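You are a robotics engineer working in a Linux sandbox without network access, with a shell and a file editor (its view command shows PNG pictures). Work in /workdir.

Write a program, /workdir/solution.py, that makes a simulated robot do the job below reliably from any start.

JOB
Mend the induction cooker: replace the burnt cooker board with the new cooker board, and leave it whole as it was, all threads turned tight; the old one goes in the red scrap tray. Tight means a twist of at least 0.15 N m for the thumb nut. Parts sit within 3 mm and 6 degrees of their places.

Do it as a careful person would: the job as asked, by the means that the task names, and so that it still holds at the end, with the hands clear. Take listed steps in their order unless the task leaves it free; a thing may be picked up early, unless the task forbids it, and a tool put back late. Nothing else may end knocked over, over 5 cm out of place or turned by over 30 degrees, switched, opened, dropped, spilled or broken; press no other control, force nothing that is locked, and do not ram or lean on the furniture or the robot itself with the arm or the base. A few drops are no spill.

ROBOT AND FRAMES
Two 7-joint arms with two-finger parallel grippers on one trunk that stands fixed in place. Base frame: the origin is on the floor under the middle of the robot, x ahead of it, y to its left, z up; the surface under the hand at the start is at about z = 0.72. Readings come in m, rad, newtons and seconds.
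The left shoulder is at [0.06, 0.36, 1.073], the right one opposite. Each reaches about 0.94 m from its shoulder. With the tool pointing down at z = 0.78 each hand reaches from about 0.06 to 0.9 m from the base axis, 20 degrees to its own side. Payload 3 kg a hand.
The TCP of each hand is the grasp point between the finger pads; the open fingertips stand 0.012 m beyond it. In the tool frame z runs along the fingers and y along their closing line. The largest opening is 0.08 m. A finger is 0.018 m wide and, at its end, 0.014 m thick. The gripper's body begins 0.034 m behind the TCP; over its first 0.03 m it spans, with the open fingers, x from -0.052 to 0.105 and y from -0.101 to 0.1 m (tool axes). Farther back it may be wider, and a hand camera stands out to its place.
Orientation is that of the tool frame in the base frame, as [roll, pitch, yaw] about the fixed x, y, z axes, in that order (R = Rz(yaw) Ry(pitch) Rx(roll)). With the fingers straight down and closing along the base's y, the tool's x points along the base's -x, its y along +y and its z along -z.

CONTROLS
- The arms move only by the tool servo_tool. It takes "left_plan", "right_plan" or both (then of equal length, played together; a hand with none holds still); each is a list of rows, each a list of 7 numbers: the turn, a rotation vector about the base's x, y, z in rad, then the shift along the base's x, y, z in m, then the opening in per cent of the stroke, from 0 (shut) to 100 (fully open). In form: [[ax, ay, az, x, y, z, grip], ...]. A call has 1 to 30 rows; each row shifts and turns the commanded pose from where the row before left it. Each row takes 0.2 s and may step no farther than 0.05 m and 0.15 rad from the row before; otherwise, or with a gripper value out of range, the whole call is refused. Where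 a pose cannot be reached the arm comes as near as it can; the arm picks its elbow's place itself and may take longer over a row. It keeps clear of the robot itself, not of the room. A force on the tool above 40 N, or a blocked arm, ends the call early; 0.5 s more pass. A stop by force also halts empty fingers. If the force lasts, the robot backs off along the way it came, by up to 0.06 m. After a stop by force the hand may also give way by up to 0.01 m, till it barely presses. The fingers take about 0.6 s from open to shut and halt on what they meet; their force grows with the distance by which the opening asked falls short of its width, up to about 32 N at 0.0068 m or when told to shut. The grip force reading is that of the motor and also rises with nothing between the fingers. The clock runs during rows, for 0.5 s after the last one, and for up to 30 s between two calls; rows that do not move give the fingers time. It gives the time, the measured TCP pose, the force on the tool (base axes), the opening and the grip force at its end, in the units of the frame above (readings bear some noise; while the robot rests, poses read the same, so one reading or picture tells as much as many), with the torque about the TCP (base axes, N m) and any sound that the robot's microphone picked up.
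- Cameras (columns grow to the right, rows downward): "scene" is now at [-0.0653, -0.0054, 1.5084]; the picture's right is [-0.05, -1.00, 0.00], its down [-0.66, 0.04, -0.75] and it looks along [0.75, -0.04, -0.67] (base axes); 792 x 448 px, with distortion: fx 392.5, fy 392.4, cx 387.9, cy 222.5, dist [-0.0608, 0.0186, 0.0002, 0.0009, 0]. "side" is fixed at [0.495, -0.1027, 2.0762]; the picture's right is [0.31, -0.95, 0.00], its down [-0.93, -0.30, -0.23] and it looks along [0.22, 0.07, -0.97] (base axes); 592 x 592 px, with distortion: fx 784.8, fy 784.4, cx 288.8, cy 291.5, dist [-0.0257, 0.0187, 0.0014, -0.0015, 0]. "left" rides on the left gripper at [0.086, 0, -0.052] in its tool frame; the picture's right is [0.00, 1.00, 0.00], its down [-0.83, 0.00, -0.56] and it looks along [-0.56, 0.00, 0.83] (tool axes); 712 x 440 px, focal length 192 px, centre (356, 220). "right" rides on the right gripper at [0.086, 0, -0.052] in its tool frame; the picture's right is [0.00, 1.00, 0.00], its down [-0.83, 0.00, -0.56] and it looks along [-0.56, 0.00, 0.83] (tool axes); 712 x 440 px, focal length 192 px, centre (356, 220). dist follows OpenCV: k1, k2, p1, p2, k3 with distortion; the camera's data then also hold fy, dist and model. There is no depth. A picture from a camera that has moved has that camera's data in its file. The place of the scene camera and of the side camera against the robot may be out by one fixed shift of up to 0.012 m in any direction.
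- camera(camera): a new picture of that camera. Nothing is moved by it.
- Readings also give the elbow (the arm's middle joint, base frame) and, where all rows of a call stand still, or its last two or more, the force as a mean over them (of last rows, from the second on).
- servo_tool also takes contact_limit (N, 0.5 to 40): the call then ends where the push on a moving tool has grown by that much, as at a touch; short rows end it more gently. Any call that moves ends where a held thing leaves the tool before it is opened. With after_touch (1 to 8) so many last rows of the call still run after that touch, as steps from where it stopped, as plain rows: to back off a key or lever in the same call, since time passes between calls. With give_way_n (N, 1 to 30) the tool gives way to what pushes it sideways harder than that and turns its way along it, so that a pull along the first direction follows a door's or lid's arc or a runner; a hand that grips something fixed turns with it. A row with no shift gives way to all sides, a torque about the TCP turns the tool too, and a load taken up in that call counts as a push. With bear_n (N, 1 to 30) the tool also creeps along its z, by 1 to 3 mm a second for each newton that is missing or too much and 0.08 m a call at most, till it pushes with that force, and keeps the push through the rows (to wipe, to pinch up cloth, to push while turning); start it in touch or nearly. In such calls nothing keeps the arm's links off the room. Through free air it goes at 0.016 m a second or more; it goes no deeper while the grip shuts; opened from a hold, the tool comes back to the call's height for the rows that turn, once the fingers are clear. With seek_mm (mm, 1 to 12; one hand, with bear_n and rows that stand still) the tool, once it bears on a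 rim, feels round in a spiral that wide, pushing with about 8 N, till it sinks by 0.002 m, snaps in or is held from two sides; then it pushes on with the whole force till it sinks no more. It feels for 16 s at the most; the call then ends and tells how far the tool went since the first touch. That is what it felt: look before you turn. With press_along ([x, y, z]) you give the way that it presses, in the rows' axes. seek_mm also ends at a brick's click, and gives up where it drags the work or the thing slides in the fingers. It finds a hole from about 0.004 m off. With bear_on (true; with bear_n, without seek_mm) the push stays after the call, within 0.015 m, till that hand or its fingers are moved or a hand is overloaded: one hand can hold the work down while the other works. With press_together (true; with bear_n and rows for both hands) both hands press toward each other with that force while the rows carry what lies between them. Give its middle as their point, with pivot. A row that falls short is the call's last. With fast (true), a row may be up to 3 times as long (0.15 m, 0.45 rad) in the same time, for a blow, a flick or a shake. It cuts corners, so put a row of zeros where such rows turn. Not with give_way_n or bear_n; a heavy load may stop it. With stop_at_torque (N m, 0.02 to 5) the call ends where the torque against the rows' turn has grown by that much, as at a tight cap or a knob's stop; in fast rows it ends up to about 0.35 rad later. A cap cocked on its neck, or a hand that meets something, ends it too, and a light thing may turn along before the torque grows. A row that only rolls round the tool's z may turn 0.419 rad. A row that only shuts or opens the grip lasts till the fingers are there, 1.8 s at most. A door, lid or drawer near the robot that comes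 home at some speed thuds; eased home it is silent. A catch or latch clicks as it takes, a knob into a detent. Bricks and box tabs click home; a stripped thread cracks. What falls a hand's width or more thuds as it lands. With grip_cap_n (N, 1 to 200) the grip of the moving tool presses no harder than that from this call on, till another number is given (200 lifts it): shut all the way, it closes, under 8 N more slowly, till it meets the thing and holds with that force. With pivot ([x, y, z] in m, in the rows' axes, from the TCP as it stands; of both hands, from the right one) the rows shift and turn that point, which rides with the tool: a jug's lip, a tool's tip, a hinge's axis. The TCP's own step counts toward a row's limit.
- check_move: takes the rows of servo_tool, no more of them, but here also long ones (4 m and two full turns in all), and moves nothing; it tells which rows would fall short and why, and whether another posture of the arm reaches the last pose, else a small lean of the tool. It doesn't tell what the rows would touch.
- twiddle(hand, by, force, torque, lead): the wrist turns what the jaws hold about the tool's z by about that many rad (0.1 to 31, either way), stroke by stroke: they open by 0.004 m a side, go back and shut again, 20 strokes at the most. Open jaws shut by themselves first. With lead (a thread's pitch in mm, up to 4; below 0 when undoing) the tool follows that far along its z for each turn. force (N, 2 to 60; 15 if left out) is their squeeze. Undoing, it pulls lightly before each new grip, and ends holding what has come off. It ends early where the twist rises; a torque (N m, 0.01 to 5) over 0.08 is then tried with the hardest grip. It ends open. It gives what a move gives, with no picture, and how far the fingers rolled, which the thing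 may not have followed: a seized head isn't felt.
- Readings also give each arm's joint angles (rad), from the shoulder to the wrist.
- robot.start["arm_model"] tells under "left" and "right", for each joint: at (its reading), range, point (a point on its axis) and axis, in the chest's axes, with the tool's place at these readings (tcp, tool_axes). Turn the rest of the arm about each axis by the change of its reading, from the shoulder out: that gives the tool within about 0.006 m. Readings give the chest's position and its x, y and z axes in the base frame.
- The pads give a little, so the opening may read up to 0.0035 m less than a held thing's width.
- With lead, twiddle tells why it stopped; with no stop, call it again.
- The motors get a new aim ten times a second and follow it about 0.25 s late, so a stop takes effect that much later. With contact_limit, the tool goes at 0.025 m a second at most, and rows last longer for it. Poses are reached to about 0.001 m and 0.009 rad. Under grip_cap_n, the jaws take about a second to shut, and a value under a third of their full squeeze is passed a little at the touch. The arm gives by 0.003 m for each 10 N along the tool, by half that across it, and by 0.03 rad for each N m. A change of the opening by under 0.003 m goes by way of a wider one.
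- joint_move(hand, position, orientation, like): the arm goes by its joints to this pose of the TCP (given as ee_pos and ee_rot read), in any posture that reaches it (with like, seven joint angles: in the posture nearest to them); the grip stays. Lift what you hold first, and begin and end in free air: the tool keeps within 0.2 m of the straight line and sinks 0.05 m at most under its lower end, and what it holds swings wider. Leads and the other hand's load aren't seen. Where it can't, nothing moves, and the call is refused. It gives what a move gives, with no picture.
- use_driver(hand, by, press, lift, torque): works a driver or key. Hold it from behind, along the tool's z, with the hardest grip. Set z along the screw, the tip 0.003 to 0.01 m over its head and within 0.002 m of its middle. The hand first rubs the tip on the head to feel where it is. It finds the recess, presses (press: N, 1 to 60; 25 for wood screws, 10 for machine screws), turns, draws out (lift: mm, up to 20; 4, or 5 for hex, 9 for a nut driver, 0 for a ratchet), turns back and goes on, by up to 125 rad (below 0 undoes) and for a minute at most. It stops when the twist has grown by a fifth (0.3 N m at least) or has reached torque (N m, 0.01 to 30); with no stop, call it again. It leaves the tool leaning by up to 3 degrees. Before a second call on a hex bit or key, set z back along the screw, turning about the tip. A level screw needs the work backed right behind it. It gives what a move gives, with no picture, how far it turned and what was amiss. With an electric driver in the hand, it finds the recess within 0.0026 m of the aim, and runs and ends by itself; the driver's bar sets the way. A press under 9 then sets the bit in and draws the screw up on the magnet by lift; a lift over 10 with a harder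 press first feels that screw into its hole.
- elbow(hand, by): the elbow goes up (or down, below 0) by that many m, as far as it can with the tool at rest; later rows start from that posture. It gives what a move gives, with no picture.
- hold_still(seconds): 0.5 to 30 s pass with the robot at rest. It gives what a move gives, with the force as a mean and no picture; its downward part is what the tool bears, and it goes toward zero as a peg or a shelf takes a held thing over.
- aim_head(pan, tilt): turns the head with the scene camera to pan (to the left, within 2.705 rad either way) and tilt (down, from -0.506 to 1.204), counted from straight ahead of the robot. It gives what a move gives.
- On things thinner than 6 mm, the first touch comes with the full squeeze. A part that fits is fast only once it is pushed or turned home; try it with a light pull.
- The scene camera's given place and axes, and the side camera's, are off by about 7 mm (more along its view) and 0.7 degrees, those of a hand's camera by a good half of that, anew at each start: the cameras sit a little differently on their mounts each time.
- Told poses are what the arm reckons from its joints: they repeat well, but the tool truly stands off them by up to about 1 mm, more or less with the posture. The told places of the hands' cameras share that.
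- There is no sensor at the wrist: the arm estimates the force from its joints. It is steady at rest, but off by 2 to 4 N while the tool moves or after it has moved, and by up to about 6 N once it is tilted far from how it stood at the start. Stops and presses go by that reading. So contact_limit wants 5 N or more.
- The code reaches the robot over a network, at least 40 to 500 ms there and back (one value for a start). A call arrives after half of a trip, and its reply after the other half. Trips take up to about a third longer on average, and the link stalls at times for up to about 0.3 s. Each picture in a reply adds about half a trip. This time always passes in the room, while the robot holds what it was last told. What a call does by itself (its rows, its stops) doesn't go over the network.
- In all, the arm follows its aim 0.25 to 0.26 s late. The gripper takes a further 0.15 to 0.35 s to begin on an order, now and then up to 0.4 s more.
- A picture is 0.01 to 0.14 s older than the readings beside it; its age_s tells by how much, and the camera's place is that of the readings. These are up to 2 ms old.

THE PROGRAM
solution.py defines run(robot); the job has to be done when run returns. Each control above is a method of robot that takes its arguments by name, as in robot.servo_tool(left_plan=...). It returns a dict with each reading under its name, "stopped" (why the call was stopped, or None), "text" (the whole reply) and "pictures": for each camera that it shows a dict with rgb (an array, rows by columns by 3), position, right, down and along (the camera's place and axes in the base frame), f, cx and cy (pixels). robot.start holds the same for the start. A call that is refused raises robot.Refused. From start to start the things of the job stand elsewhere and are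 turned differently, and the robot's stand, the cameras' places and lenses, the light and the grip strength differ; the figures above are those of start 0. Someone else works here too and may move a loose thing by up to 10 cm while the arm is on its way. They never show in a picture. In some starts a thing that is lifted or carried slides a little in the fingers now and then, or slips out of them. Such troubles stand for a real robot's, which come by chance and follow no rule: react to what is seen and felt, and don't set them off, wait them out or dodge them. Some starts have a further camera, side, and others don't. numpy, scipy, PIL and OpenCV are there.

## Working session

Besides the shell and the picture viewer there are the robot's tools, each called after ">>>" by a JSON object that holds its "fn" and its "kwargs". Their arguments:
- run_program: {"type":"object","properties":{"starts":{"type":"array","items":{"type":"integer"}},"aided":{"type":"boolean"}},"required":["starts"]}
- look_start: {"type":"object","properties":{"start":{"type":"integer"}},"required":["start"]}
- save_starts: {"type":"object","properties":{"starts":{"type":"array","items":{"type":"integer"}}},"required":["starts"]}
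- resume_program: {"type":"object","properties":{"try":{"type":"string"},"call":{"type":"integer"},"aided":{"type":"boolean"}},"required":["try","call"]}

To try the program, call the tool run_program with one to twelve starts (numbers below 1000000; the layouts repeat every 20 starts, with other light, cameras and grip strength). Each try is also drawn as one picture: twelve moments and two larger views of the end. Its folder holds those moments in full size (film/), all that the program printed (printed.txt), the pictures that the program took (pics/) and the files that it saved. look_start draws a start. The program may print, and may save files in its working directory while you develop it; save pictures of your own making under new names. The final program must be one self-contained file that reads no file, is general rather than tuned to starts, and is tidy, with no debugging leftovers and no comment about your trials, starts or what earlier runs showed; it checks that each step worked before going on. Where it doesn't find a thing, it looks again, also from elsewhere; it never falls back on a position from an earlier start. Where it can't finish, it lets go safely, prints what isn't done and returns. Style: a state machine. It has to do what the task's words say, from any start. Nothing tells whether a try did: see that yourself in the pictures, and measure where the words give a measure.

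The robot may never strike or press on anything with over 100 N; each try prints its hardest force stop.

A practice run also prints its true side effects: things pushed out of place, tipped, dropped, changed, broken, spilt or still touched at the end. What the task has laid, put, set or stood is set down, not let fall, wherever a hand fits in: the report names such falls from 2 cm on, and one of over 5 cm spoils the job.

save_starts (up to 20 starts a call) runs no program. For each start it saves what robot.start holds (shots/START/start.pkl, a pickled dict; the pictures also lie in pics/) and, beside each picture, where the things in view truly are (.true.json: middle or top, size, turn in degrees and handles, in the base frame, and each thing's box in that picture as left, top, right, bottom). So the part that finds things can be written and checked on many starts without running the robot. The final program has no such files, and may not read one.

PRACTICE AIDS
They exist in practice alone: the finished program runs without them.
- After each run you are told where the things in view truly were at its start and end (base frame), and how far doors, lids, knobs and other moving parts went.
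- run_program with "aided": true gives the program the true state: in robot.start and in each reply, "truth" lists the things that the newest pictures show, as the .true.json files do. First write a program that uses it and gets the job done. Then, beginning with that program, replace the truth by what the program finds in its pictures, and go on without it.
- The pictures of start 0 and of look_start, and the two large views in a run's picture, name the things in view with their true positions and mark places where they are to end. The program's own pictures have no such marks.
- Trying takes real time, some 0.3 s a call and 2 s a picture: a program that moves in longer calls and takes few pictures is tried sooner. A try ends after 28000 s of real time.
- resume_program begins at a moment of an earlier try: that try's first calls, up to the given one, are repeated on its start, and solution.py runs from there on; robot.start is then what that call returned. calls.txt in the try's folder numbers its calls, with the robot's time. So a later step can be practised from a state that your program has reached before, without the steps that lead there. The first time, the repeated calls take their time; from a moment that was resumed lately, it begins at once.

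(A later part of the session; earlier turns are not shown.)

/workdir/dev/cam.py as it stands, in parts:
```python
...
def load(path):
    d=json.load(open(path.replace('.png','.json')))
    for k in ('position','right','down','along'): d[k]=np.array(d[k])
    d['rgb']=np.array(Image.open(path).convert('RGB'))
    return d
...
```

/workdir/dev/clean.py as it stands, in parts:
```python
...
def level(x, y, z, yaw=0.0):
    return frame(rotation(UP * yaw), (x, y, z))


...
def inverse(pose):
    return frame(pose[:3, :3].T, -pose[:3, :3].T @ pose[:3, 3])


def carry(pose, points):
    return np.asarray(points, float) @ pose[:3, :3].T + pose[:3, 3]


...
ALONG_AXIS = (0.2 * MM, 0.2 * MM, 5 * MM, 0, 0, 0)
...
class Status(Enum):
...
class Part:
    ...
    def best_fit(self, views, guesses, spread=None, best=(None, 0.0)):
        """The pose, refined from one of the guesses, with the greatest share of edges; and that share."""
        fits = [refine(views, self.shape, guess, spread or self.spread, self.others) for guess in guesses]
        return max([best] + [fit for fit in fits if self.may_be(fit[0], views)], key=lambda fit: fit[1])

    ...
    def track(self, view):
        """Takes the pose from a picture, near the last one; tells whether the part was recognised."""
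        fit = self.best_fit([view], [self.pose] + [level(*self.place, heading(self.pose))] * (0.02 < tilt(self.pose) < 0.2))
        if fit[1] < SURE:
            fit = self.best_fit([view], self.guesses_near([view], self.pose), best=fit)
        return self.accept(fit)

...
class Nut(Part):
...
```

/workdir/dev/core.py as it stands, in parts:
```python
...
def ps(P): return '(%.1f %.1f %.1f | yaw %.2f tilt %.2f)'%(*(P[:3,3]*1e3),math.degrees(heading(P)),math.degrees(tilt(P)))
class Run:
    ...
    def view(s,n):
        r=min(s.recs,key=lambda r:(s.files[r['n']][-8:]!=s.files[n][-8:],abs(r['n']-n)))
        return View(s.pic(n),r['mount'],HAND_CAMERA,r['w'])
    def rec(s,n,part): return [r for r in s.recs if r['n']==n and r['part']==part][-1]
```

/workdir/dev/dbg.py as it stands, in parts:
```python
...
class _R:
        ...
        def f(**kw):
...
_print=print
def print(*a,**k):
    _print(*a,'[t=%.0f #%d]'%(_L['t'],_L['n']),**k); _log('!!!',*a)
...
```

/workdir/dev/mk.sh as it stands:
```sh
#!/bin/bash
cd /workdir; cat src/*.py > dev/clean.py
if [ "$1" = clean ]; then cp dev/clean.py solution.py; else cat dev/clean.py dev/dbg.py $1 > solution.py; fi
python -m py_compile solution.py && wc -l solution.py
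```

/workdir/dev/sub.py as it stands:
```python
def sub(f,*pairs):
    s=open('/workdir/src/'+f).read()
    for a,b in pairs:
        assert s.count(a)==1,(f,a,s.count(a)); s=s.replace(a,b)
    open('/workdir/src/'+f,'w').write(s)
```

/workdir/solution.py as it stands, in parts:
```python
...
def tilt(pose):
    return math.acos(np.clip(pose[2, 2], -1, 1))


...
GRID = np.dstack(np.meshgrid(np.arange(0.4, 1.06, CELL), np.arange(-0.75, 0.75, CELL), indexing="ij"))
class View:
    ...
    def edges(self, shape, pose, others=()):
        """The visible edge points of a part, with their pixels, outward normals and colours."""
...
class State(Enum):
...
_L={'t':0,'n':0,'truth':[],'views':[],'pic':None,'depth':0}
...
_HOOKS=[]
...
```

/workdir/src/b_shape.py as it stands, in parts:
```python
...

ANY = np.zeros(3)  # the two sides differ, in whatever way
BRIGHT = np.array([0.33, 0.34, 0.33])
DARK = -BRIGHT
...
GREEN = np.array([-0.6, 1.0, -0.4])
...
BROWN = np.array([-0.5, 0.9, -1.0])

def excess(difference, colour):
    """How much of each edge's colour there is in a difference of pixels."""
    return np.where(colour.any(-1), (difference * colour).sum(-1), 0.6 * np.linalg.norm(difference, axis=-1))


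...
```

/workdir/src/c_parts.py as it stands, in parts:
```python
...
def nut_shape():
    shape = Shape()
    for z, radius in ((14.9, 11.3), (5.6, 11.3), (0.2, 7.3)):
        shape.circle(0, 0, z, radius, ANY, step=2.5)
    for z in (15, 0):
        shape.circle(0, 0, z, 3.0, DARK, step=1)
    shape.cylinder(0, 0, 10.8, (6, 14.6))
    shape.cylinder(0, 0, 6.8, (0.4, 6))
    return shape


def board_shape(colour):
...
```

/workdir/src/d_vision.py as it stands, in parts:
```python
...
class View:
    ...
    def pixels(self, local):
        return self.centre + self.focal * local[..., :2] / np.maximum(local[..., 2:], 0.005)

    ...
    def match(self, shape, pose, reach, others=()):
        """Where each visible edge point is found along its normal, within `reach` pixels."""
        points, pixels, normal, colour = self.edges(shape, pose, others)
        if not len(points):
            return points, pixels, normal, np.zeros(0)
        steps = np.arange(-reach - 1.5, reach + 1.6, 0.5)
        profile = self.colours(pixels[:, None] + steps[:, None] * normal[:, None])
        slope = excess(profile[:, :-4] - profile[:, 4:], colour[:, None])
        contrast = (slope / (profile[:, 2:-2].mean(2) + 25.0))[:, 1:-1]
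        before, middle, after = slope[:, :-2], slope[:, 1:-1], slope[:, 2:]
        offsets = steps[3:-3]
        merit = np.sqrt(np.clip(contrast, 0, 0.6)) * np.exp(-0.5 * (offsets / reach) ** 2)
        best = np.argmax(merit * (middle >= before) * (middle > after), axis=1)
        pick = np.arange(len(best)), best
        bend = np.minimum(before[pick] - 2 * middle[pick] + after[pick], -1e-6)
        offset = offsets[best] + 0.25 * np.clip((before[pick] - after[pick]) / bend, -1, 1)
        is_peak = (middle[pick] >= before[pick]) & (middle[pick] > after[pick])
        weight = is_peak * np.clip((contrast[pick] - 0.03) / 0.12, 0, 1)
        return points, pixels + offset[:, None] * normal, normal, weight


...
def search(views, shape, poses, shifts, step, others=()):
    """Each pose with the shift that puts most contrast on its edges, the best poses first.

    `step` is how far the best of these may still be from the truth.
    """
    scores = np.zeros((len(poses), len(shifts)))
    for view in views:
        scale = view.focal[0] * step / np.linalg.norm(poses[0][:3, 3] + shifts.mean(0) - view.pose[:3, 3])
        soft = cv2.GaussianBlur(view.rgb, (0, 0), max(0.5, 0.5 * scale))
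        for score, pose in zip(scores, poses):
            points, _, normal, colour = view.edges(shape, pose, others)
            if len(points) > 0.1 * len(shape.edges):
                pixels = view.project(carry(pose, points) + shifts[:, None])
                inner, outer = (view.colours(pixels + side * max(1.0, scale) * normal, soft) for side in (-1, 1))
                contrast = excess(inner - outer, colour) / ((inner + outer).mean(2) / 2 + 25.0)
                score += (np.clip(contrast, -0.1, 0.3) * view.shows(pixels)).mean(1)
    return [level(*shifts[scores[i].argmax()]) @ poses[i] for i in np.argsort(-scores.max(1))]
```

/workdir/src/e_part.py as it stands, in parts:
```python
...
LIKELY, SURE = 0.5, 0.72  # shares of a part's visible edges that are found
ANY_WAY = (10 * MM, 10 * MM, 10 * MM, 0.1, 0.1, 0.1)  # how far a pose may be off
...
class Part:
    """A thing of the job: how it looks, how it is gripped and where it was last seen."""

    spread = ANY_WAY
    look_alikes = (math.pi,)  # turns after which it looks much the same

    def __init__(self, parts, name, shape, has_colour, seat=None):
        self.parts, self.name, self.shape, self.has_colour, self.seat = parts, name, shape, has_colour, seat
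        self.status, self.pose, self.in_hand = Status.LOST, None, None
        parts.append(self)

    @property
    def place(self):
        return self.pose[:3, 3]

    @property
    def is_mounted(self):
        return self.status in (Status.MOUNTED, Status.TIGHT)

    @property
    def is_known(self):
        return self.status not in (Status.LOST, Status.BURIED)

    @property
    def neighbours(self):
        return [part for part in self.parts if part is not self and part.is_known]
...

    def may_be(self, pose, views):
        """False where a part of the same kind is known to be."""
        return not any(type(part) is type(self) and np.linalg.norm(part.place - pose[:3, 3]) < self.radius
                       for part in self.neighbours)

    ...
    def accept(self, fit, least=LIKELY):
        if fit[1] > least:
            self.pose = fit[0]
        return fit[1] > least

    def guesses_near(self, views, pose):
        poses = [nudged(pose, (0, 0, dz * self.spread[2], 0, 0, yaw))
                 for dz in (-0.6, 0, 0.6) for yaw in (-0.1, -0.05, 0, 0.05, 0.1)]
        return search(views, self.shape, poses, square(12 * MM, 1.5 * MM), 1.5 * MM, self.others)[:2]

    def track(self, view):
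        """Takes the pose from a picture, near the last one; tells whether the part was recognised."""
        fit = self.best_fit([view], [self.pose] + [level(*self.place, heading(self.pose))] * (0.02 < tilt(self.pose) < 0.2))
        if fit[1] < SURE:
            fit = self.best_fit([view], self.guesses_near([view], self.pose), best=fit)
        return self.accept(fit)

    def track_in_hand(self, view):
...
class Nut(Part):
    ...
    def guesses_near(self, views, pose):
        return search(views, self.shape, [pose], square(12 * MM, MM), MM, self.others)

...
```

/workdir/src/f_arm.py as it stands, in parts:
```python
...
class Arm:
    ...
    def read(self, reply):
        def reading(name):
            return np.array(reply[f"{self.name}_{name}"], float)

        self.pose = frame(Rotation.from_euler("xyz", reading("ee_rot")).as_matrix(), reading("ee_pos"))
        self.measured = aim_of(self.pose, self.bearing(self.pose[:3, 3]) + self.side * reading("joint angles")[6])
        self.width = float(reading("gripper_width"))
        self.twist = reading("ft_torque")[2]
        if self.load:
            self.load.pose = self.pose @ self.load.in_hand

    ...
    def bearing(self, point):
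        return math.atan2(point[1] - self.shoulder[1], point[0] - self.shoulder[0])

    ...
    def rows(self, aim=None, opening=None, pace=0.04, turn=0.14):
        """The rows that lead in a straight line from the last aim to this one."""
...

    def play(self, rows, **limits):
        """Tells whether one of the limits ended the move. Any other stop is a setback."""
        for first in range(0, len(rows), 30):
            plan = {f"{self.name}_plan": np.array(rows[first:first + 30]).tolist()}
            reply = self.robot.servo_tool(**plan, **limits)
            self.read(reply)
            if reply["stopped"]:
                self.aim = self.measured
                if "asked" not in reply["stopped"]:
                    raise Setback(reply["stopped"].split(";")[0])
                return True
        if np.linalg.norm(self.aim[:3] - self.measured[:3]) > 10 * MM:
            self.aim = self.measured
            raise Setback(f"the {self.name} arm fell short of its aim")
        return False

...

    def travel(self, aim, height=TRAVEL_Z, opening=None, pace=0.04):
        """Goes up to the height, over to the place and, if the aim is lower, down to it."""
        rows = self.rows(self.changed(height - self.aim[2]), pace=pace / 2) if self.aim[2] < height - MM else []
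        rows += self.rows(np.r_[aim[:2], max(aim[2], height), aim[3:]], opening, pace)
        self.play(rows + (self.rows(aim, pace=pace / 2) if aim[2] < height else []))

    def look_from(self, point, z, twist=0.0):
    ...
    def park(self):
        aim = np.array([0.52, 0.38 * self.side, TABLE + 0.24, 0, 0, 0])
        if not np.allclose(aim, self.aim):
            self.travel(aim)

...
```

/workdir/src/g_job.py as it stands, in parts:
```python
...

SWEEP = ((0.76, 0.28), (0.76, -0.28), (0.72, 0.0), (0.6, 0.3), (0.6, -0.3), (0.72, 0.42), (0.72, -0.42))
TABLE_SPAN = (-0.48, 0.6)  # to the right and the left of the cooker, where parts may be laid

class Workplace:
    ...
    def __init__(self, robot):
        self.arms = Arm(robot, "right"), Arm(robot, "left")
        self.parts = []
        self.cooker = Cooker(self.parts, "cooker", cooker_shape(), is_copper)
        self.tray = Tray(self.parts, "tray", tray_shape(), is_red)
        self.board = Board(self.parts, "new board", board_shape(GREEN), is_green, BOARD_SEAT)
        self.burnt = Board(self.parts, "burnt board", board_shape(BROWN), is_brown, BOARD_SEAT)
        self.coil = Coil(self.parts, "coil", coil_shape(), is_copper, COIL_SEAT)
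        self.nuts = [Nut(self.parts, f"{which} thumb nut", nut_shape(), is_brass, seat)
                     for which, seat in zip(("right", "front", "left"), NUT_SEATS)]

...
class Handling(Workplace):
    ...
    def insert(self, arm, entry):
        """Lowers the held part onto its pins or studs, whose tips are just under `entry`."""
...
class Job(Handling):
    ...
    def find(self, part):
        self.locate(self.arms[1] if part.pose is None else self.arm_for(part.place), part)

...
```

View /tmp/b.png

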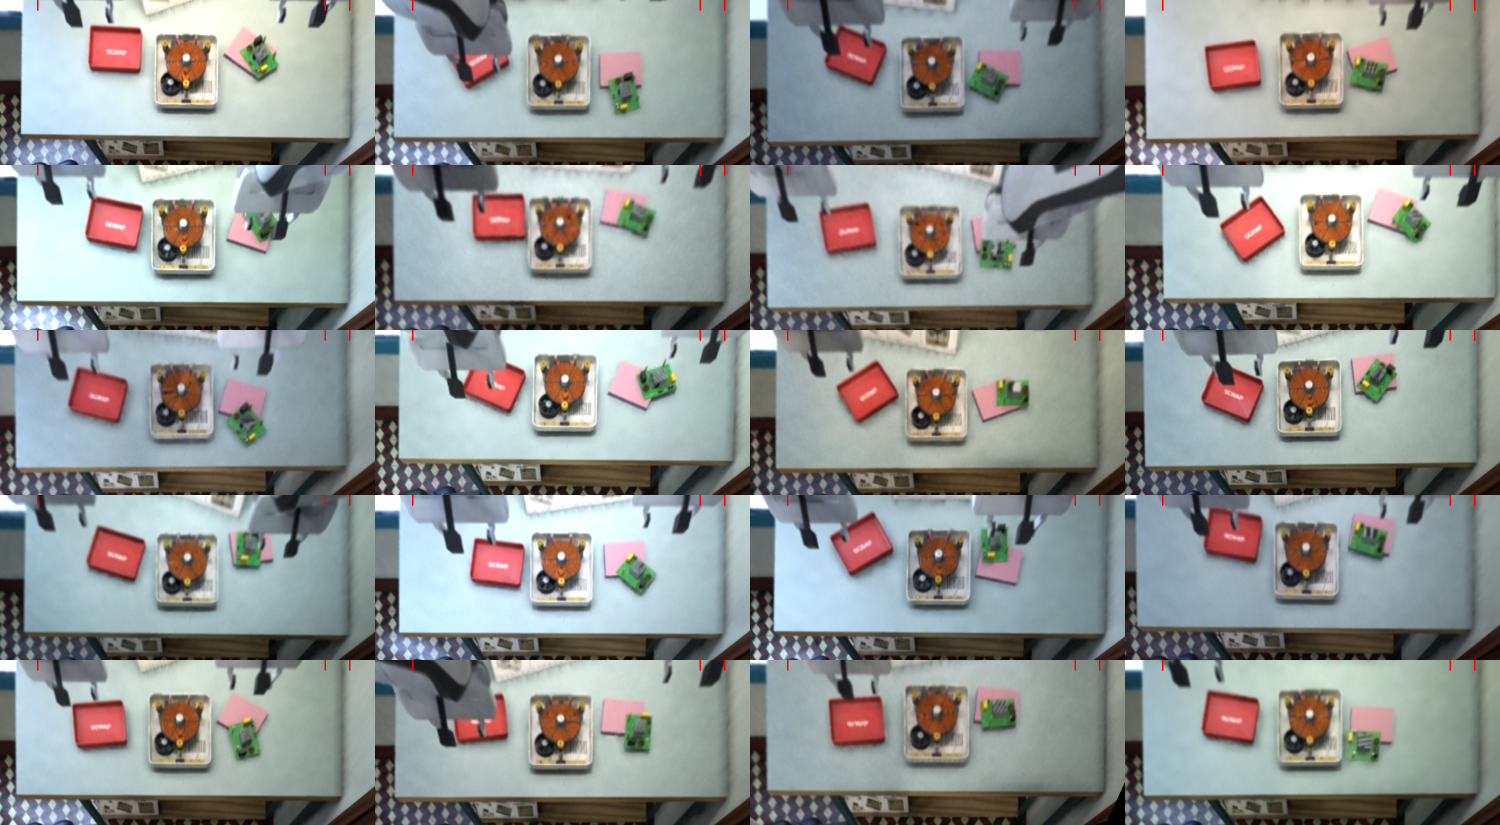

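```bash
cd /workdir && ls runs/015_start39/film; cat > /tmp/x.py <<'E'

def run(robot):
    s=robot.start
    for h in ('right','left'): _print(h,s[h+'_ee_pos'],s[h+'_elbow'],s[h+'_joint angles'])
    r=robot.elbow(hand='right',by=0.3); _print(r['t']-s['t'],r['right_ee_pos'],r['right_elbow'],r['right_joint angles'],r['stopped'])
    r=robot.elbow(hand='right',by=0.3); _print(r['t']-s['t'],r['right_ee_pos'],r['right_elbow'],r['right_joint angles'],r['stopped'])
    r=robot.elbow(hand='left',by=0.3); _print(r['t']-s['t'],r['left_ee_pos'],r['left_elbow'],r['left_joint angles'],r['stopped'])
E
dev/mk.sh /tmp/x.py
```

```text
00_0s.png
01_39s.png
02_91s.png
03_134s.png
04_192s.png
05_274s.png
06_429s.png
07_596s.png
08_778s.png
09_910s.png
10_1071s.png
11_1220s.png
1607 solution.py
```

>>> {"fn": "resume_program", "kwargs": {"try": "015_start39", "call": 309, "aided": true}}

```text
start 39: the program ran to its end; ended at 593 s after 3 calls; force stops 0; side effects: ic base was pushed out of place; picture: runs/017_start39/film.png
truly, at the start (base frame, m): new cooker board middle [0.685, -0.194, 0.741], turned 86.0 degrees; heating coil middle [0.757, 0.01, 0.769], turned -90.0 degrees; thumb nut middle [0.808, -0.069, 0.772], turned -90.0 degrees; thumb nut middle [0.808, 0.089, 0.772], turned -90.0 degrees; thumb nut middle [0.663, 0.01, 0.772], turned -90.0 degrees; burnt cooker board middle [0.815, 0.01, 0.744], turned -90.0 degrees; scrap top [0.797, 0.314, 0.724], turned -100.0 degrees; red scrap tray middle [0.797, 0.314, 0.731], turned -100.0 degrees; spare board pad middle [0.769, -0.229, 0.725], turned -92.0 degrees; opened induction cooker middle [0.745, 0.01, 0.745], turned -90.0 degrees
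truly, at the end (base frame, m): new cooker board middle [0.645, -0.41, 0.734], turned -75.0 degrees; heating coil middle [0.647, 0.498, 0.73], turned -90.0 degrees; thumb nut middle [0.593, -0.204, 0.727], turned -132.0 degrees; thumb nut middle [0.644, 0.22, 0.727], turned -18.0 degrees; thumb nut middle [0.642, -0.303, 0.727], turned -7.0 degrees; burnt cooker board middle [0.796, 0.313, 0.738], turned -100.0 degrees; scrap top [0.797, 0.314, 0.724], turned -100.0 degrees; spare board pad middle [0.769, -0.229, 0.725], turned -92.0 degrees; red scrap tray middle [0.797, 0.314, 0.731], turned -100.0 degrees; opened induction cooker middle [0.674, 0.009, 0.745], turned -90.0 degrees
right [0.645, -0.4041, 0.8426] [0.2612, -0.4891, 1.2951] [-0.805, 0.618, 0.74, 2.047, -0.644, 0.719, -1.216]
left [0.5193, 0.3795, 0.9593] [0.1128, 0.3469, 1.3949] [-0.517, -0.106, 0.478, 2.499, 0.068, 0.737, -0.091]
1.2000000000000455 [0.645, -0.4039, 0.8425] [0.2661, -0.449, 1.3101] [-0.588, 0.527, 0.513, 2.066, -0.429, 0.649, -1.353] None
2.2999999999999545 [0.6451, -0.404, 0.8427] [0.2689, -0.424, 1.316] [-0.428, 0.489, 0.351, 2.075, -0.29, 0.621, -1.445] None
3.2000000000000455 [0.5193, 0.3794, 0.9593] [0.1128, 0.3469, 1.3949] [-0.517, -0.106, 0.478, 2.499, 0.07, 0.737, -0.091] None
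```

View /workdir/runs/015_start39/film/07_596s.png

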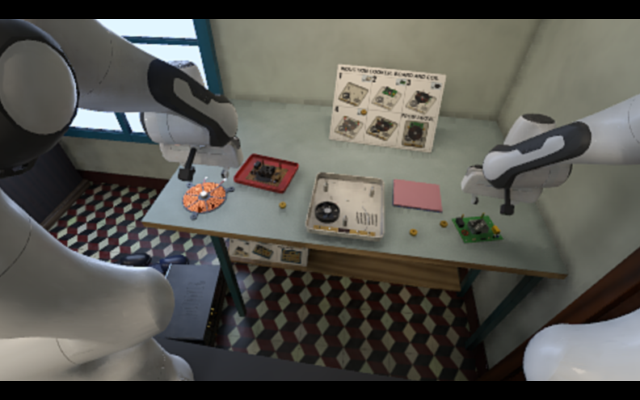

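```bash
cd /workdir && grep -l "leant on" runs/*/dbg.txt; grep -h "< free_spot" runs/015_*/dbg.txt | awk '{gsub(/[][]/,""); print $(NF-1),$NF}' | sort -k2 -n | head -8 | tr '\n' ';'
```

```text
runs/015_start39/dbg.txt
0.604 -0.462;0.604 -0.462;0.644 -0.41;0.644 -0.41;0.64 -0.404;0.64 -0.404;0.646 -0.39;0.646 -0.39;
```

```bash
cd /workdir && python - <<'E'
import sys; sys.path.insert(0,'dev')
from sub import sub
sub('b_shape.py',
('ANY = np.zeros(3)  # the two sides differ, in whatever way\n','BRASS = np.zeros(3)  # brass on the inner side, and any other shade on the outer\n'),
('''def excess(difference, colour):
    """How much of each edge's colour there is in a difference of pixels."""
    return np.where(colour.any(-1), (difference * colour).sum(-1), 0.6 * np.linalg.norm(difference, axis=-1))
''','''def excess(inner, outer, colour):
    """How much more of each edge's colour there is on its inner side than on its outer."""
    brass = np.clip(((inner[..., 1] + 4.0) / (inner[..., 2] + 4.0) - 1.15) / 0.15, 0, 1)
    return np.where(colour.any(-1), ((inner - outer) * colour).sum(-1), 0.6 * brass * np.linalg.norm(inner - outer, axis=-1))
'''))
sub('c_parts.py',('radius, ANY, step','radius, BRASS, step'))
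sub('d_vision.py',('excess(profile[:, :-4] - profile[:, 4:],','excess(profile[:, :-4], profile[:, 4:],'),('excess(inner - outer, colour)','excess(inner, outer, colour)'))
sub('f_arm.py',
('''        self.twist = reading("ft_torque")[2]
''','''        self.twist = reading("ft_torque")[2]
        self.elbow_out = self.side * carry(inverse(level(*self.shoulder, 0, self.bearing(self.measured))), reading("elbow"))[1]
'''),
('''    def play(self, rows, **limits):
        """Tells whether one of the limits ended the move. Any other stop is a setback."""
        for first in range(0, len(rows), 30):
            plan = {f"{self.name}_plan": np.array(rows[first:first + 30]).tolist()}
''','''    def play(self, rows, batch=30, between=lambda: None, **limits):
        """Tells whether one of the limits ended the move. Any other stop is a setback."""
        for first in range(0, len(rows), batch):
            plan = {f"{self.name}_plan": np.array(rows[first:first + batch]).tolist()}
'''),
('''                return True
        if np.linalg.norm(self.aim''','''                return True
            between()
        if np.linalg.norm(self.aim'''),
('''    def travel(self, aim,''','''    def tuck_elbow(self):
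        """Turns of the wrist swing the elbow outward, where a wall may be."""
        for _ in range(3):
            if self.elbow_out > 0.025:
                self.read(self.robot.elbow(hand=self.name, by=0.2))

    def travel(self, aim,'''),
('''        self.play(rows + (self.rows(aim, pace=pace / 2) if aim[2] < height else []))
''','''        rows += self.rows(aim, pace=pace / 2) if aim[2] < height else []
        self.play(rows, 7 if aim[1] * self.side > 0.33 else 30, self.tuck_elbow)
'''))
sub('g_job.py',('TABLE_SPAN = (-0.48, 0.6)','TABLE_SPAN = (-0.43, 0.6)'),('(0.72, 0.42), (0.72, -0.42))','(0.72, 0.4), (0.72, -0.4))'))
E
cat > /tmp/b.py <<'E'
exec(open('/workdir/dev/core.py').read())
import time
R=Run('015_start29'); name='front thumb nut'
SHP={'cooker':cooker_shape,'tray':tray_shape,'coil':coil_shape,'new board':lambda:board_shape(GREEN),'burnt board':lambda:board_shape(BROWN)}
def world(r):
    parts=[]
    for n,p in r['others']:
        q=(Nut if 'nut' in n else Part)(parts,n,SHP.get(n,nut_shape)(),None); q.pose=p; q.status=Status.LOOSE
    nut=Nut(parts,'n',nut_shape(),is_brass); nut.pose=r['guess']; return nut
good=R.rec(172,name)['pose']
for ns in ((168,170),(168,170,172),(186,188),(170,172),(176,188)):
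    nut=world(R.rec(170,name)); keep={}
    nut.accept=lambda fit,l=0: keep.update(fit=fit)
    t=time.time(); nut.find([R.view(n) for n in ns],0.5); f=keep['fit']
    print(ns,'%.2f'%f[1],None if f[0] is None else (ps(f[0]),(carry(f[0],nut.middle)*1e3).round(1),f[0][:3,2].round(2)),'%.0fs'%(time.time()-t))
for n in (168,170,172,176,178,186,188,190):
    nut=world(R.rec(170,name)); nut.pose=good; keep={}
    nut.accept=lambda fit,l=0: keep.update(fit=fit)
    nut.track(R.view(n)); f=keep['fit']; print(n,'%.2f'%f[1],(carry(f[0],nut.middle)*1e3).round(1),f[0][:3,2].round(2))
# regression on ordinary sightings
for run in ('015_start20','015_start21','015_start26','015_start28','015_start31','015_start36'):
    R=Run(run); d=[]
    for r in R.recs[::2]:
        if 'nut' in r['part'] and r['ok'] and len(r['ns'])==1:
            nut=world(r); nut.pose=r['pose']; f=nut.best_fit([R.view(r['n'])],[r['pose']],ALONG_AXIS if r['pose'][2,3]>0.725 else None)
            d.append((r['share'],f[1],np.linalg.norm(f[0][:3,3]-r['pose'][:3,3])*1e3))
    d=np.array(d); print(run,len(d),'old min/mean %.2f %.2f new %.2f %.2f shift max %.2f'%(d[:,0].min(),d[:,0].mean(),d[:,1].min(),d[:,1].mean(),d[:,2].max()))
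E
python /tmp/b.py
```

```text
(168, 170) 0.65 ('(631.3 -71.7 737.7 | yaw -41.26 tilt 91.66)', array([638.8, -78.3, 737.4]), array([ 0.75, -0.66, -0.03])) 10s
(168, 170, 172) 0.73 ('(631.3 -71.9 737.6 | yaw -41.99 tilt 90.54)', array([638.8, -78.6, 737.5]), array([ 0.74, -0.67, -0.01])) 10s
(186, 188) 0.71 ('(631.8 -71.3 738.0 | yaw -43.06 tilt 90.88)', array([639.1, -78.1, 737.9]), array([ 0.73, -0.68, -0.02])) 7s
(170, 172) 0.69 ('(631.1 -71.8 737.7 | yaw -41.59 tilt 91.67)', array([638.6, -78.4, 737.4]), array([ 0.75, -0.66, -0.03])) 6s
(176, 188) 0.65 ('(631.8 -71.5 738.3 | yaw -41.87 tilt 90.93)', array([639.3, -78.2, 738.1]), array([ 0.74, -0.67, -0.02])) 6s
168 0.75 [639.2 -78.6 737.2] [ 0.73 -0.68  0.01]
170 0.60 [639.6 -77.2 736.9] [ 0.75 -0.67 -0.01]
172 0.91 [639.  -79.  737.2] [ 0.74 -0.68  0.02]
176 0.60 [639.7 -78.3 737.1] [ 0.74 -0.67  0.01]
178 0.49 [639.3 -78.2 737.3] [ 0.74 -0.68  0.03]
186 0.68 [639.3 -78.2 737.1] [ 0.73 -0.68  0.01]
188 0.72 [639.1 -77.7 737.2] [ 0.74 -0.67  0.02]
190 0.80 [639.3 -77.8 737.5] [ 0.75 -0.66  0.04]
015_start20 21 old min/mean 0.76 0.89 new 0.79 0.90 shift max 0.13
015_start21 20 old min/mean 0.75 0.85 new 0.75 0.86 shift max 0.23
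015_start26 21 old min/mean 0.78 0.85 new 0.69 0.83 shift max 0.47
015_start28 19 old min/mean 0.75 0.84 new 0.76 0.84 shift max 0.17
015_start31 41 old min/mean 0.66 0.85 new 0.71 0.85 shift max 0.22
015_start36 30 old min/mean 0.79 0.86 new 0.76 0.86 shift max 0.23
```

```bash
cd /workdir && python - <<'E'
import sys; sys.path.insert(0,'dev')
from sub import sub
sub('e_part.py',
('''    spread = ANY_WAY
    look_alikes = (math.pi,)''','''    spread, likely = ANY_WAY, LIKELY
    look_alikes = (math.pi,)'''),
('''            fit = self.best_fit([view], self.guesses_near([view], self.pose), best=fit)
        return self.accept(fit)
''','''            fit = self.best_fit([view], self.guesses_near([view], self.pose), best=fit)
        return self.accept(fit, self.likely)
'''),
('''    def may_be(self, pose, views):
        """False where it does not''','''    @property
    def likely(self):
        """On its side, it shows fewer of its edges."""
        return LIKELY - 0.1 * (tilt(self.pose) > 0.5)

    def may_be(self, pose, views):
        """False where it does not'''))
E
cat > dev/resume.py <<'E'
"""resume.py RUN CALL [stop-state] : builds solution.py that takes up the job's state at a ===== line."""
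import sys,pickle,re,subprocess,numpy as np
run,call=sys.argv[1],int(sys.argv[2]); extra=open(sys.argv[3]).read() if len(sys.argv)>3 else ''
d='/workdir/runs/'+run; recs=pickle.load(open(d+'/views.pkl','rb'))
log=open(d+'/dbg.txt').read().split('\n')
line=[l for l in log if '=====' in l and int(l.split()[1][1:])<=call][-1]; print(line)
st=line.split('|')[1].split(); drawn=float(st[-1])/1e3
poses={}
for r in recs:
    if r['n']<=call:
        poses.update({n:p for n,p in r['others']})
        if r['ok']: poses[r['part']]=r['pose']
exec(open('/workdir/dev/core.py').read()); R=Run(run); mounts={}
for r in recs:
    if r['n']>28 and r['n'] in R.files: mounts.setdefault('left' if 'left' in R.files[r['n']][-9:] else 'right',r['mount'].tolist())
open('/tmp/x.py','w').write(f'''
def _resume(j):
    _L['n']={call}
    P={ {n:p.tolist() for n,p in poses.items()} }; M={mounts}
    for a in j.arms: a.mount=np.array(M[a.name]); a.opening=a.width
    for p,s in zip(j.parts,{st[:8]}):
        p.status=[x for x in Status if x.name[:3]==s][0]
        if p.name in P: p.pose=np.array(P[p.name])
    j.drawn={drawn}
    for a in j.arms:
        a.bare=np.ones(GRID.shape[:2],bool)
_HOOKS.append(_resume)
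'''+extra)
subprocess.run(['/workdir/dev/mk.sh','/tmp/x.py'])
E
cat > /tmp/stop.py <<'E'
def _stop(j):
    ns=j.next_step
    def f():
        s=ns()
        if s and s[0] is State.UNSCREW:
            n=j.nuts[1]
            if n.status is Status.LOOSE and tilt(n.pose)>0.1 and j.visits[State.SCREW_ON,n]<4: return State.SCREW_ON,n
            return None
        return s
    j.next_step=f
_HOOKS.append(_stop)
E
python dev/resume.py 015_start29 166 /tmp/stop.py
```

```text
 330.4 #166 ===== FIND front thumb nut | LOO LOO LOO MOU MOU LOO LOS MOU drawn 67Traceback (most recent call last):
  File "/workdir/dev/resume.py", line 13, in <module>
    exec(open('/workdir/dev/core.py').read()); R=Run(run); mounts={}
                                                 ~~~^^^^^
  File "<string>", line 27, in __init__
TypeError: can only concatenate str (not "function") to str
```

>>> {"fn": "resume_program", "kwargs": {"try": "015_start29", "call": 166, "aided": true}}

```text
start 29: the program ran to its end; ended at 334 s after 3 calls; force stops 0; side effects: ic base was pushed out of place; picture: runs/018_start29/film.png
truly, at the start (base frame, m): new cooker board middle [0.798, -0.339, 0.744], turned -71.0 degrees; heating coil middle [0.757, 0.01, 0.769], turned -90.0 degrees; thumb nut middle [0.808, -0.069, 0.772], turned -90.0 degrees; thumb nut middle [0.808, 0.089, 0.772], turned -90.0 degrees; thumb nut middle [0.663, 0.01, 0.772], turned -90.0 degrees; burnt cooker board middle [0.815, 0.01, 0.744], turned -90.0 degrees; scrap top [0.794, 0.282, 0.724], turned -113.0 degrees; red scrap tray middle [0.794, 0.282, 0.731], turned -113.0 degrees; opened induction cooker middle [0.745, 0.01, 0.745], turned -90.0 degrees
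truly, at the end (base frame, m): new cooker board middle [0.798, -0.339, 0.744], turned -71.0 degrees; heating coil middle [0.69, 0.007, 0.769], turned -90.0 degrees; thumb nut middle [0.644, -0.245, 0.727], turned -144.0 degrees; thumb nut middle [0.742, 0.086, 0.772], turned -90.0 degrees; thumb nut middle [0.639, -0.077, 0.738], turned 48.0 degrees; burnt cooker board middle [0.748, 0.007, 0.744], turned -90.0 degrees; scrap top [0.794, 0.282, 0.724], turned -113.0 degrees; opened induction cooker middle [0.678, 0.007, 0.745], turned -90.0 degrees; spare board pad middle [0.792, -0.256, 0.725], turned -113.0 degrees; red scrap tray middle [0.794, 0.282, 0.731], turned -113.0 degrees
right [0.5996, -0.044, 0.8399] [0.3259, -0.3559, 1.263] [-0.211, 0.757, 0.798, 1.885, -0.731, 0.817, -1.41]
left [0.5213, 0.3799, 0.9594] [0.1139, 0.3601, 1.395] [-0.117, -0.089, 0.075, 2.494, 0.01, 0.735, -0.051]
1.8000000000000114 [0.5999, -0.0443, 0.84] [0.2757, -0.263, 1.2981] [0.365, 0.559, 0.168, 1.927, -0.133, 0.663, -1.777] None
2.8000000000000114 [0.5996, -0.0439, 0.84] [0.276, -0.2619, 1.2981] [0.367, 0.559, 0.169, 1.927, -0.136, 0.665, -1.773] None
3.900000000000034 [0.5214, 0.3798, 0.9594] [0.1139, 0.3601, 1.395] [-0.117, -0.089, 0.075, 2.492, 0.01, 0.735, -0.051] None
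```

```bash
cd /workdir && sed -i 's/^run,call=/name,call=/; s#runs/.+run#runs/'"'"'+name#; s/R=Run(run)/R=Run(name)/' dev/resume.py && sed -i "s#runs/'+run#runs/'+name#" dev/resume.py && grep -n "name" dev/resume.py | head -4 && python dev/resume.py 015_start29 166 /tmp/stop.py
```

```text
3:name,call=sys.argv[1],int(sys.argv[2]); extra=open(sys.argv[3]).read() if len(sys.argv)>3 else ''
4:d='/workdir/runs/'+name; recs=pickle.load(open(d+'/views.pkl','rb'))
13:exec(open('/workdir/dev/core.py').read()); R=Run(name); mounts={}
20:    for a in j.arms: a.mount=np.array(M[a.name]); a.opening=a.width
1638 solution.py
 330.4 #166 ===== FIND front thumb nut | LOO LOO LOO MOU MOU LOO LOS MOU drawn 67
```

>>> {"fn": "resume_program", "kwargs": {"try": "015_start29", "call": 166, "aided": true}}

```text
start 29: the program ran to its end; ended at 459 s after 68 calls; force stops 0; side effects: ic base was pushed out of place; picture: runs/019_start29/film.png
truly, at the start (base frame, m): new cooker board middle [0.798, -0.339, 0.744], turned -71.0 degrees; heating coil middle [0.757, 0.01, 0.769], turned -90.0 degrees; thumb nut middle [0.808, -0.069, 0.772], turned -90.0 degrees; thumb nut middle [0.808, 0.089, 0.772], turned -90.0 degrees; thumb nut middle [0.663, 0.01, 0.772], turned -90.0 degrees; burnt cooker board middle [0.815, 0.01, 0.744], turned -90.0 degrees; scrap top [0.794, 0.282, 0.724], turned -113.0 degrees; red scrap tray middle [0.794, 0.282, 0.731], turned -113.0 degrees; opened induction cooker middle [0.745, 0.01, 0.745], turned -90.0 degrees
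truly, at the end (base frame, m): new cooker board middle [0.798, -0.339, 0.744], turned -71.0 degrees; heating coil middle [0.69, 0.007, 0.769], turned -90.0 degrees; thumb nut middle [0.644, -0.245, 0.727], turned -144.0 degrees; thumb nut middle [0.742, 0.086, 0.772], turned -90.0 degrees; thumb nut middle [0.644, -0.296, 0.727], turned -143.0 degrees; burnt cooker board middle [0.748, 0.007, 0.744], turned -90.0 degrees; scrap top [0.794, 0.282, 0.724], turned -113.0 degrees; red scrap tray middle [0.794, 0.282, 0.731], turned -113.0 degrees; spare board pad middle [0.792, -0.256, 0.725], turned -113.0 degrees
Not done: unscrew the left thumb nut; lift out the coil; put the burnt board in the tray; put the new board in its seat; put the coil in its seat; turn the left thumb nut tight; set the front thumb nut on its thread; turn the front thumb nut tight; set the right thumb nut on its thread; turn the right thumb nut tight; slide the cooker back to its place [t=459 #234]
```

```bash
cd /workdir && d=$(ls -d runs/* | tail -1); echo $d; grep -v "let_go\|see cooker" $d/dbg.txt | cut -c1-150 | head -150
```

```text
runs/019_start29
   0.0 #166 ===== FIND front thumb nut | LOO LOO LOO MOU MOU LOO LOS MOU drawn 67
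 332.1 #167    . l 1 [519.0, 380.1, 959.3] F [1.6, 3.2, -4.3] Tz 0.05 w 0.0799
 332.1 #167 > locate right front thumb nut
 335.4 #168    . r 13 [594.4, 7.7, 840.3] F [-1.3, -1.6, -0.3] Tz 0.11 w 0.0799
 336.6 #169    . r 0 [594.0, 8.1, 840.0] F [0.3, -1.9, -0.6] Tz 0.02 w 0.0799
 338.0 #170    . r 0 [594.3, 8.0, 840.2] F [0.2, -1.0, -0.6] Tz -0.01 w 0.0799
 338.0 #171   see front thumb nut False None 0.00/0.77 [] true(639 -77 722 y138 t90)
 341.7 #172    . r 12 [594.6, 8.4, 840.0] F [0.6, 0.1, 0.1] Tz 0.08 w 0.0799
 343.0 #173    . r 0 [594.2, 7.9, 840.2] F [0.4, 0.2, -1.0] Tz 0.01 w 0.0799
 344.0 #174    . r 0 [594.4, 7.6, 840.2] F [0.0, -0.2, -0.7] Tz -0.03 w 0.0799
 345.0 #175    . r 0 [594.4, 7.6, 840.2] F [0.0, -0.2, -0.7] Tz -0.04 w 0.0799
 345.0 #176   see front thumb nut True (631.4 -71.8 737.8 y-43.1 t90.3) 0.71/0.55 [171, 176] true(639 -77 722 y138 t90)
 345.0 #176 ===== RETRIEVE front thumb nut | LOO LOO LOO MOU MOU LOO STR MOU drawn 67
 354.6 #177    . r 7 [562.4, -162.4, 893.1] F [0.5, 0.4, 0.5] Tz 0.03 w 0.0799
 356.7 #178    . r 7 [529.9, -332.4, 945.1] F [0.6, -0.1, -1.5] Tz -0.1 w 0.0799
 358.7 #179    . r 2 [520.5, -380.6, 960.2] F [0.8, 0.5, 0.0] Tz -0.01 w 0.0799
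 358.7 #180 > free_spot right front thumb nut
 358.7 #180 < free_spot [ 0.612 -0.202]
 358.7 #180 > locate right front thumb nut
 362.4 #181    . r 9 [631.5, -73.6, 840.5] F [0.9, -1.3, -0.4] Tz 0.04 w 0.0799
 362.4 #182   see front thumb nut True (631.4 -70.9 737.7 y-42.2 t91.3) 0.64/0.40 [182] true(639 -77 722 y138 t90)
 362.4 #182 > grip_for right front thumb nut
 362.4 #182 < grip_for (637.9 -76.8 743.8 y0.0 t180.0) 0.0145 0.0285
 362.4 #182 > pick right front thumb nut
 364.9 #183    . r 6 [638.3, -77.8, 796.2] F [0.8, -1.4, -0.1] Tz 0.21 w 0.0288
 364.9 #184   see front thumb nut True (631.4 -71.4 737.5 y-42.3 t91.4) 0.68/0.40 [184] true(639 -77 722 y138 t90)
 366.9 #185    . r 1 [639.6, -77.4, 792.4] F [0.5, -1.9, -0.9] Tz 0.16 w 0.0288
 371.1 #186    . r 17 [639.1, -77.0, 744.4] F [0.1, -0.9, 0.4] Tz 0.16 w 0.0288
 372.4 #187    . r 1 [639.1, -77.1, 744.2] F [0.0, -0.9, 0.6] Tz 0.12 w 0.0144
 374.7 #188    . r 8 [639.3, -76.8, 759.7] F [0.4, -0.4, -0.5] Tz -0.01 w 0.0144
 374.7 #189   see front thumb nut False (632.3 -72.6 754.1 y-42.3 t91.4) 0.38/0.50 [189] true(639 -78 738 y138 t90)
 374.7 #189 > lay_down right
 374.7 #189 > free_spot right front thumb nut
 374.7 #189 < free_spot [ 0.612 -0.202]
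 374.7 #189 > set_down right
 378.4 #190    . r 13 [610.9, -212.1, 804.6] F [1.6, -1.0, -0.8] Tz 0.07 w 0.0144
 378.4 #191   see front thumb nut True (610.5 -204.6 800.2 y-108.3 t91.2) 0.63/0.50 [191] true(610 -212 783 y75 t90)
 379.8 #192    . r 1 [612.0, -209.9, 804.0] F [0.2, -2.1, -0.8] Tz 0.13 w 0.0144
 384.7 #193    . r 21 [612.1, -210.1, 743.7] F [-1.4, -0.5, 0.3] Tz 0.12 w 0.0144
 384.7 #193 > rest_height right
 388.1 #194    . r 18 [611.8, -210.3, 737.3] F [-0.5, -0.4, 0.9] Tz 0.05 w 0.0144 stopped in row 13 (right hand): the force on the tool changed by as 
 388.1 #194 < rest_height 0.0011
 389.2 #195    . r 1 [611.8, -210.3, 737.3] F [-0.3, -0.3, 0.8] Tz 0.06 w 0.0284
 390.9 #196    . r 5 [611.7, -209.8, 767.3] F [-0.6, -0.5, -0.9] Tz -0.1 w 0.0284
 390.9 #196 > locate right front thumb nut
 393.4 #197    . r 9 [613.1, -202.2, 840.0] F [1.1, -0.9, 0.0] Tz 0.1 w 0.0799
 393.4 #198   see front thumb nut False None 0.00/0.77 [] true(610 -210 715 y75 t90)
 397.3 #199    . r 12 [612.9, -202.4, 840.4] F [0.0, -2.0, -1.0] Tz 0.02 w 0.0799
 398.3 #200    . r 0 [612.8, -202.2, 840.3] F [0.2, -1.7, -1.0] Tz 0.03 w 0.0799
 399.3 #201    . r 0 [612.8, -202.2, 840.3] F [0.4, -2.0, -0.7] Tz 0.03 w 0.0799
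 400.3 #202    . r 0 [612.8, -202.2, 840.3] F [0.3, -2.2, -0.7] Tz 0.01 w 0.0799
 400.3 #203   see front thumb nut True (611.0 -202.3 730.7 y-104.9 t91.2) 0.77/0.55 [198, 203] true(610 -210 715 y75 t90)
 400.3 #203 ===== UNSCREW left thumb nut | LOO LOO LOO MOU MOU LOO LOO MOU drawn 67
 400.3 #203 > locate right cooker
 404.6 #204    . r 10 [676.5, 7.8, 839.9] F [0.2, -0.6, -1.0] Tz 0.04 w 0.0799
 404.6 #205 > locate right front thumb nut
 407.6 #206    . r 6 [611.3, -200.4, 839.9] F [-1.1, -1.9, -0.1] Tz 0.09 w 0.0799
 407.6 #207   see front thumb nut True (611.0 -201.9 730.7 y-104.4 t91.2) 0.58/0.40 [207] true(610 -210 715 y75 t90)
 407.6 #207 > grip_for right front thumb nut
 409.9 #208    . r 6 [519.9, -378.5, 960.0] F [1.2, 0.0, -1.2] Tz -0.02 w 0.0799
 409.9 #209 > free_spot right front thumb nut
 409.9 #209 < free_spot [ 0.644 -0.296]
 409.9 #209 > locate right front thumb nut
 413.0 #210    . r 6 [611.4, -201.1, 840.7] F [-0.4, 0.1, -1.4] Tz 0.01 w 0.0799
 413.0 #211   see front thumb nut True (610.9 -202.2 730.7 y-103.9 t92.0) 0.62/0.40 [211] true(610 -210 715 y75 t90)
 413.0 #211 > grip_for right front thumb nut
 413.0 #211 < grip_for (608.1 -213.5 736.3 y76.0 t156.0) 0.0210 0.0350
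 413.0 #211 > pick right front thumb nut
 417.9 #212    . r 15 [605.7, -222.7, 760.8] F [-0.2, -2.5, 0.5] Tz 0.19 w 0.0353
 419.1 #213    . r 0 [606.1, -222.3, 760.0] F [-0.5, -0.6, 0.6] Tz 0.21 w 0.0353
 420.1 #214    . r 0 [606.0, -222.8, 759.9] F [-0.5, -0.8, 0.8] Tz 0.21 w 0.0353
 421.1 #215    . r 0 [606.0, -222.8, 759.9] F [-0.5, -0.7, 0.7] Tz 0.21 w 0.0353
 421.1 #216   see front thumb nut True (610.7 -201.2 730.8 y-104.2 t91.1) 0.44/0.40 [216] true(610 -210 715 y75 t90)
 422.5 #217    . r 1 [606.8, -220.8, 757.0] F [-1.4, -1.9, 1.0] Tz 0.1 w 0.0353
 424.8 #218    . r 8 [609.2, -212.6, 736.6] F [-1.2, -1.4, -0.5] Tz 0.19 w 0.0353
 426.1 #219    . r 1 [609.2, -212.6, 736.6] F [-1.5, -1.4, -0.1] Tz 0.15 w 0.0212
 428.4 #220    . r 8 [608.8, -213.0, 751.6] F [-0.4, 0.3, -0.6] Tz 0.06 w 0.0205
 428.4 #221   see front thumb nut False (610.8 -201.8 745.5 y-104.1 t91.2) 0.46/0.50 [221] true(610 -211 730 y76 t90)
 428.4 #221 > lay_down right
 428.4 #221 > free_spot right front thumb nut
 428.4 #221 < free_spot [ 0.644 -0.296]
 428.4 #221 > set_down right
 434.2 #222    . r 23 [644.1, -296.7, 800.6] F [0.3, -2.1, -0.2] Tz 0.13 w 0.0205
 434.2 #223   see front thumb nut False (642.5 -296.4 785.6 y179.9 t23.3) 0.41/0.50 [223] true(640 -297 783 y-51 t22)
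 435.5 #224    . r 1 [644.3, -296.6, 800.7] F [0.3, -2.0, -0.4] Tz 0.09 w 0.0205
 440.2 #225    . r 20 [644.5, -296.1, 742.9] F [-0.8, -1.3, -0.7] Tz 0.25 w 0.0205
 440.2 #225 > rest_height right
 444.0 #226    . r 18 [644.9, -295.8, 735.1] F [-0.1, -1.5, 0.3] Tz 0.23 w 0.0205 stopped in row 15 (right hand): the force on the tool changed by as 
 444.0 #226 < rest_height -0.0003
 445.3 #227    . r 1 [644.9, -295.8, 735.1] F [-0.6, -1.1, -0.2] Tz 0.28 w 0.0356
 447.0 #228    . r 5 [645.0, -296.0, 764.5] F [0.2, -0.4, 0.2] Tz 0.04 w 0.0356
 447.0 #228 > locate right front thumb nut
 449.9 #229    . r 11 [643.4, -294.0, 839.7] F [0.2, -0.4, -1.1] Tz 0.03 w 0.0799
 449.9 #230   see front thumb nut False None 0.00/0.77 [] true(644 -296 720 y-53 t0)
 453.6 #231    . r 12 [643.5, -294.9, 839.8] F [-0.1, -0.7, -0.7] Tz 0.03 w 0.0799
 453.6 #232   see front thumb nut True (643.1 -295.5 719.1 y0.0 t0.0) 0.90/0.55 [230, 232] true(644 -296 720 y-53 t0)
 453.6 #232 ===== UNSCREW left thumb nut | LOO LOO LOO MOU MOU LOO LOO MOU drawn 67
 457.3 #233    . r 7 [576.9, -341.2, 903.9] F [1.2, -2.0, 0.3] Tz 0.03 w 0.0799
 459.2 #234    . r 6 [520.0, -380.8, 959.2] F [0.5, -0.9, -0.3] Tz -0.01 w 0.0799
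 459.2 #234 !!! Not done: unscrew the left thumb nut; lift out the coil; put the burnt board in the tray; put the new board in its seat; put the coil 
```

```bash
cd /workdir && python - <<'E'
import sys; sys.path.insert(0,'dev')
from sub import sub
sub('f_arm.py',('self.elbow_out > 0.025','self.elbow_out > 0.04'))
E
cat > /tmp/x.py <<'E'

def run(robot):
    last={}
    class R:
        start=robot.start
        def __getattr__(s,k):
            def f(**kw):
                r=getattr(robot,k)(**kw); last.update(r)
                if 'leant' in r['text']: _print('   LEANT',r['right_ee_pos'],r['right_elbow'],[l[:70] for l in r['text'].split('\n') if 'leant' in l])
                return r
            return f
    r=R(); a=Arm(r,'right')
    def show(t): _print(t,np.round(a.measured[:4],2),'elbow',last['right_elbow'],'out %.3f'%a.elbow_out,flush=True)
    a.park()
    try:
        for y in (-0.41,-0.44,-0.47,-0.5):
            for x in (0.6,0.76):
                for yaw in (0,2.1,-1.7):
                    a.travel(np.r_[x,y,0.8,yaw,0,0])
                    if yaw>1: show('')
    except Setback as e: show(str(e))
E
dev/mk.sh /tmp/x.py
```

```text
1636 solution.py
```

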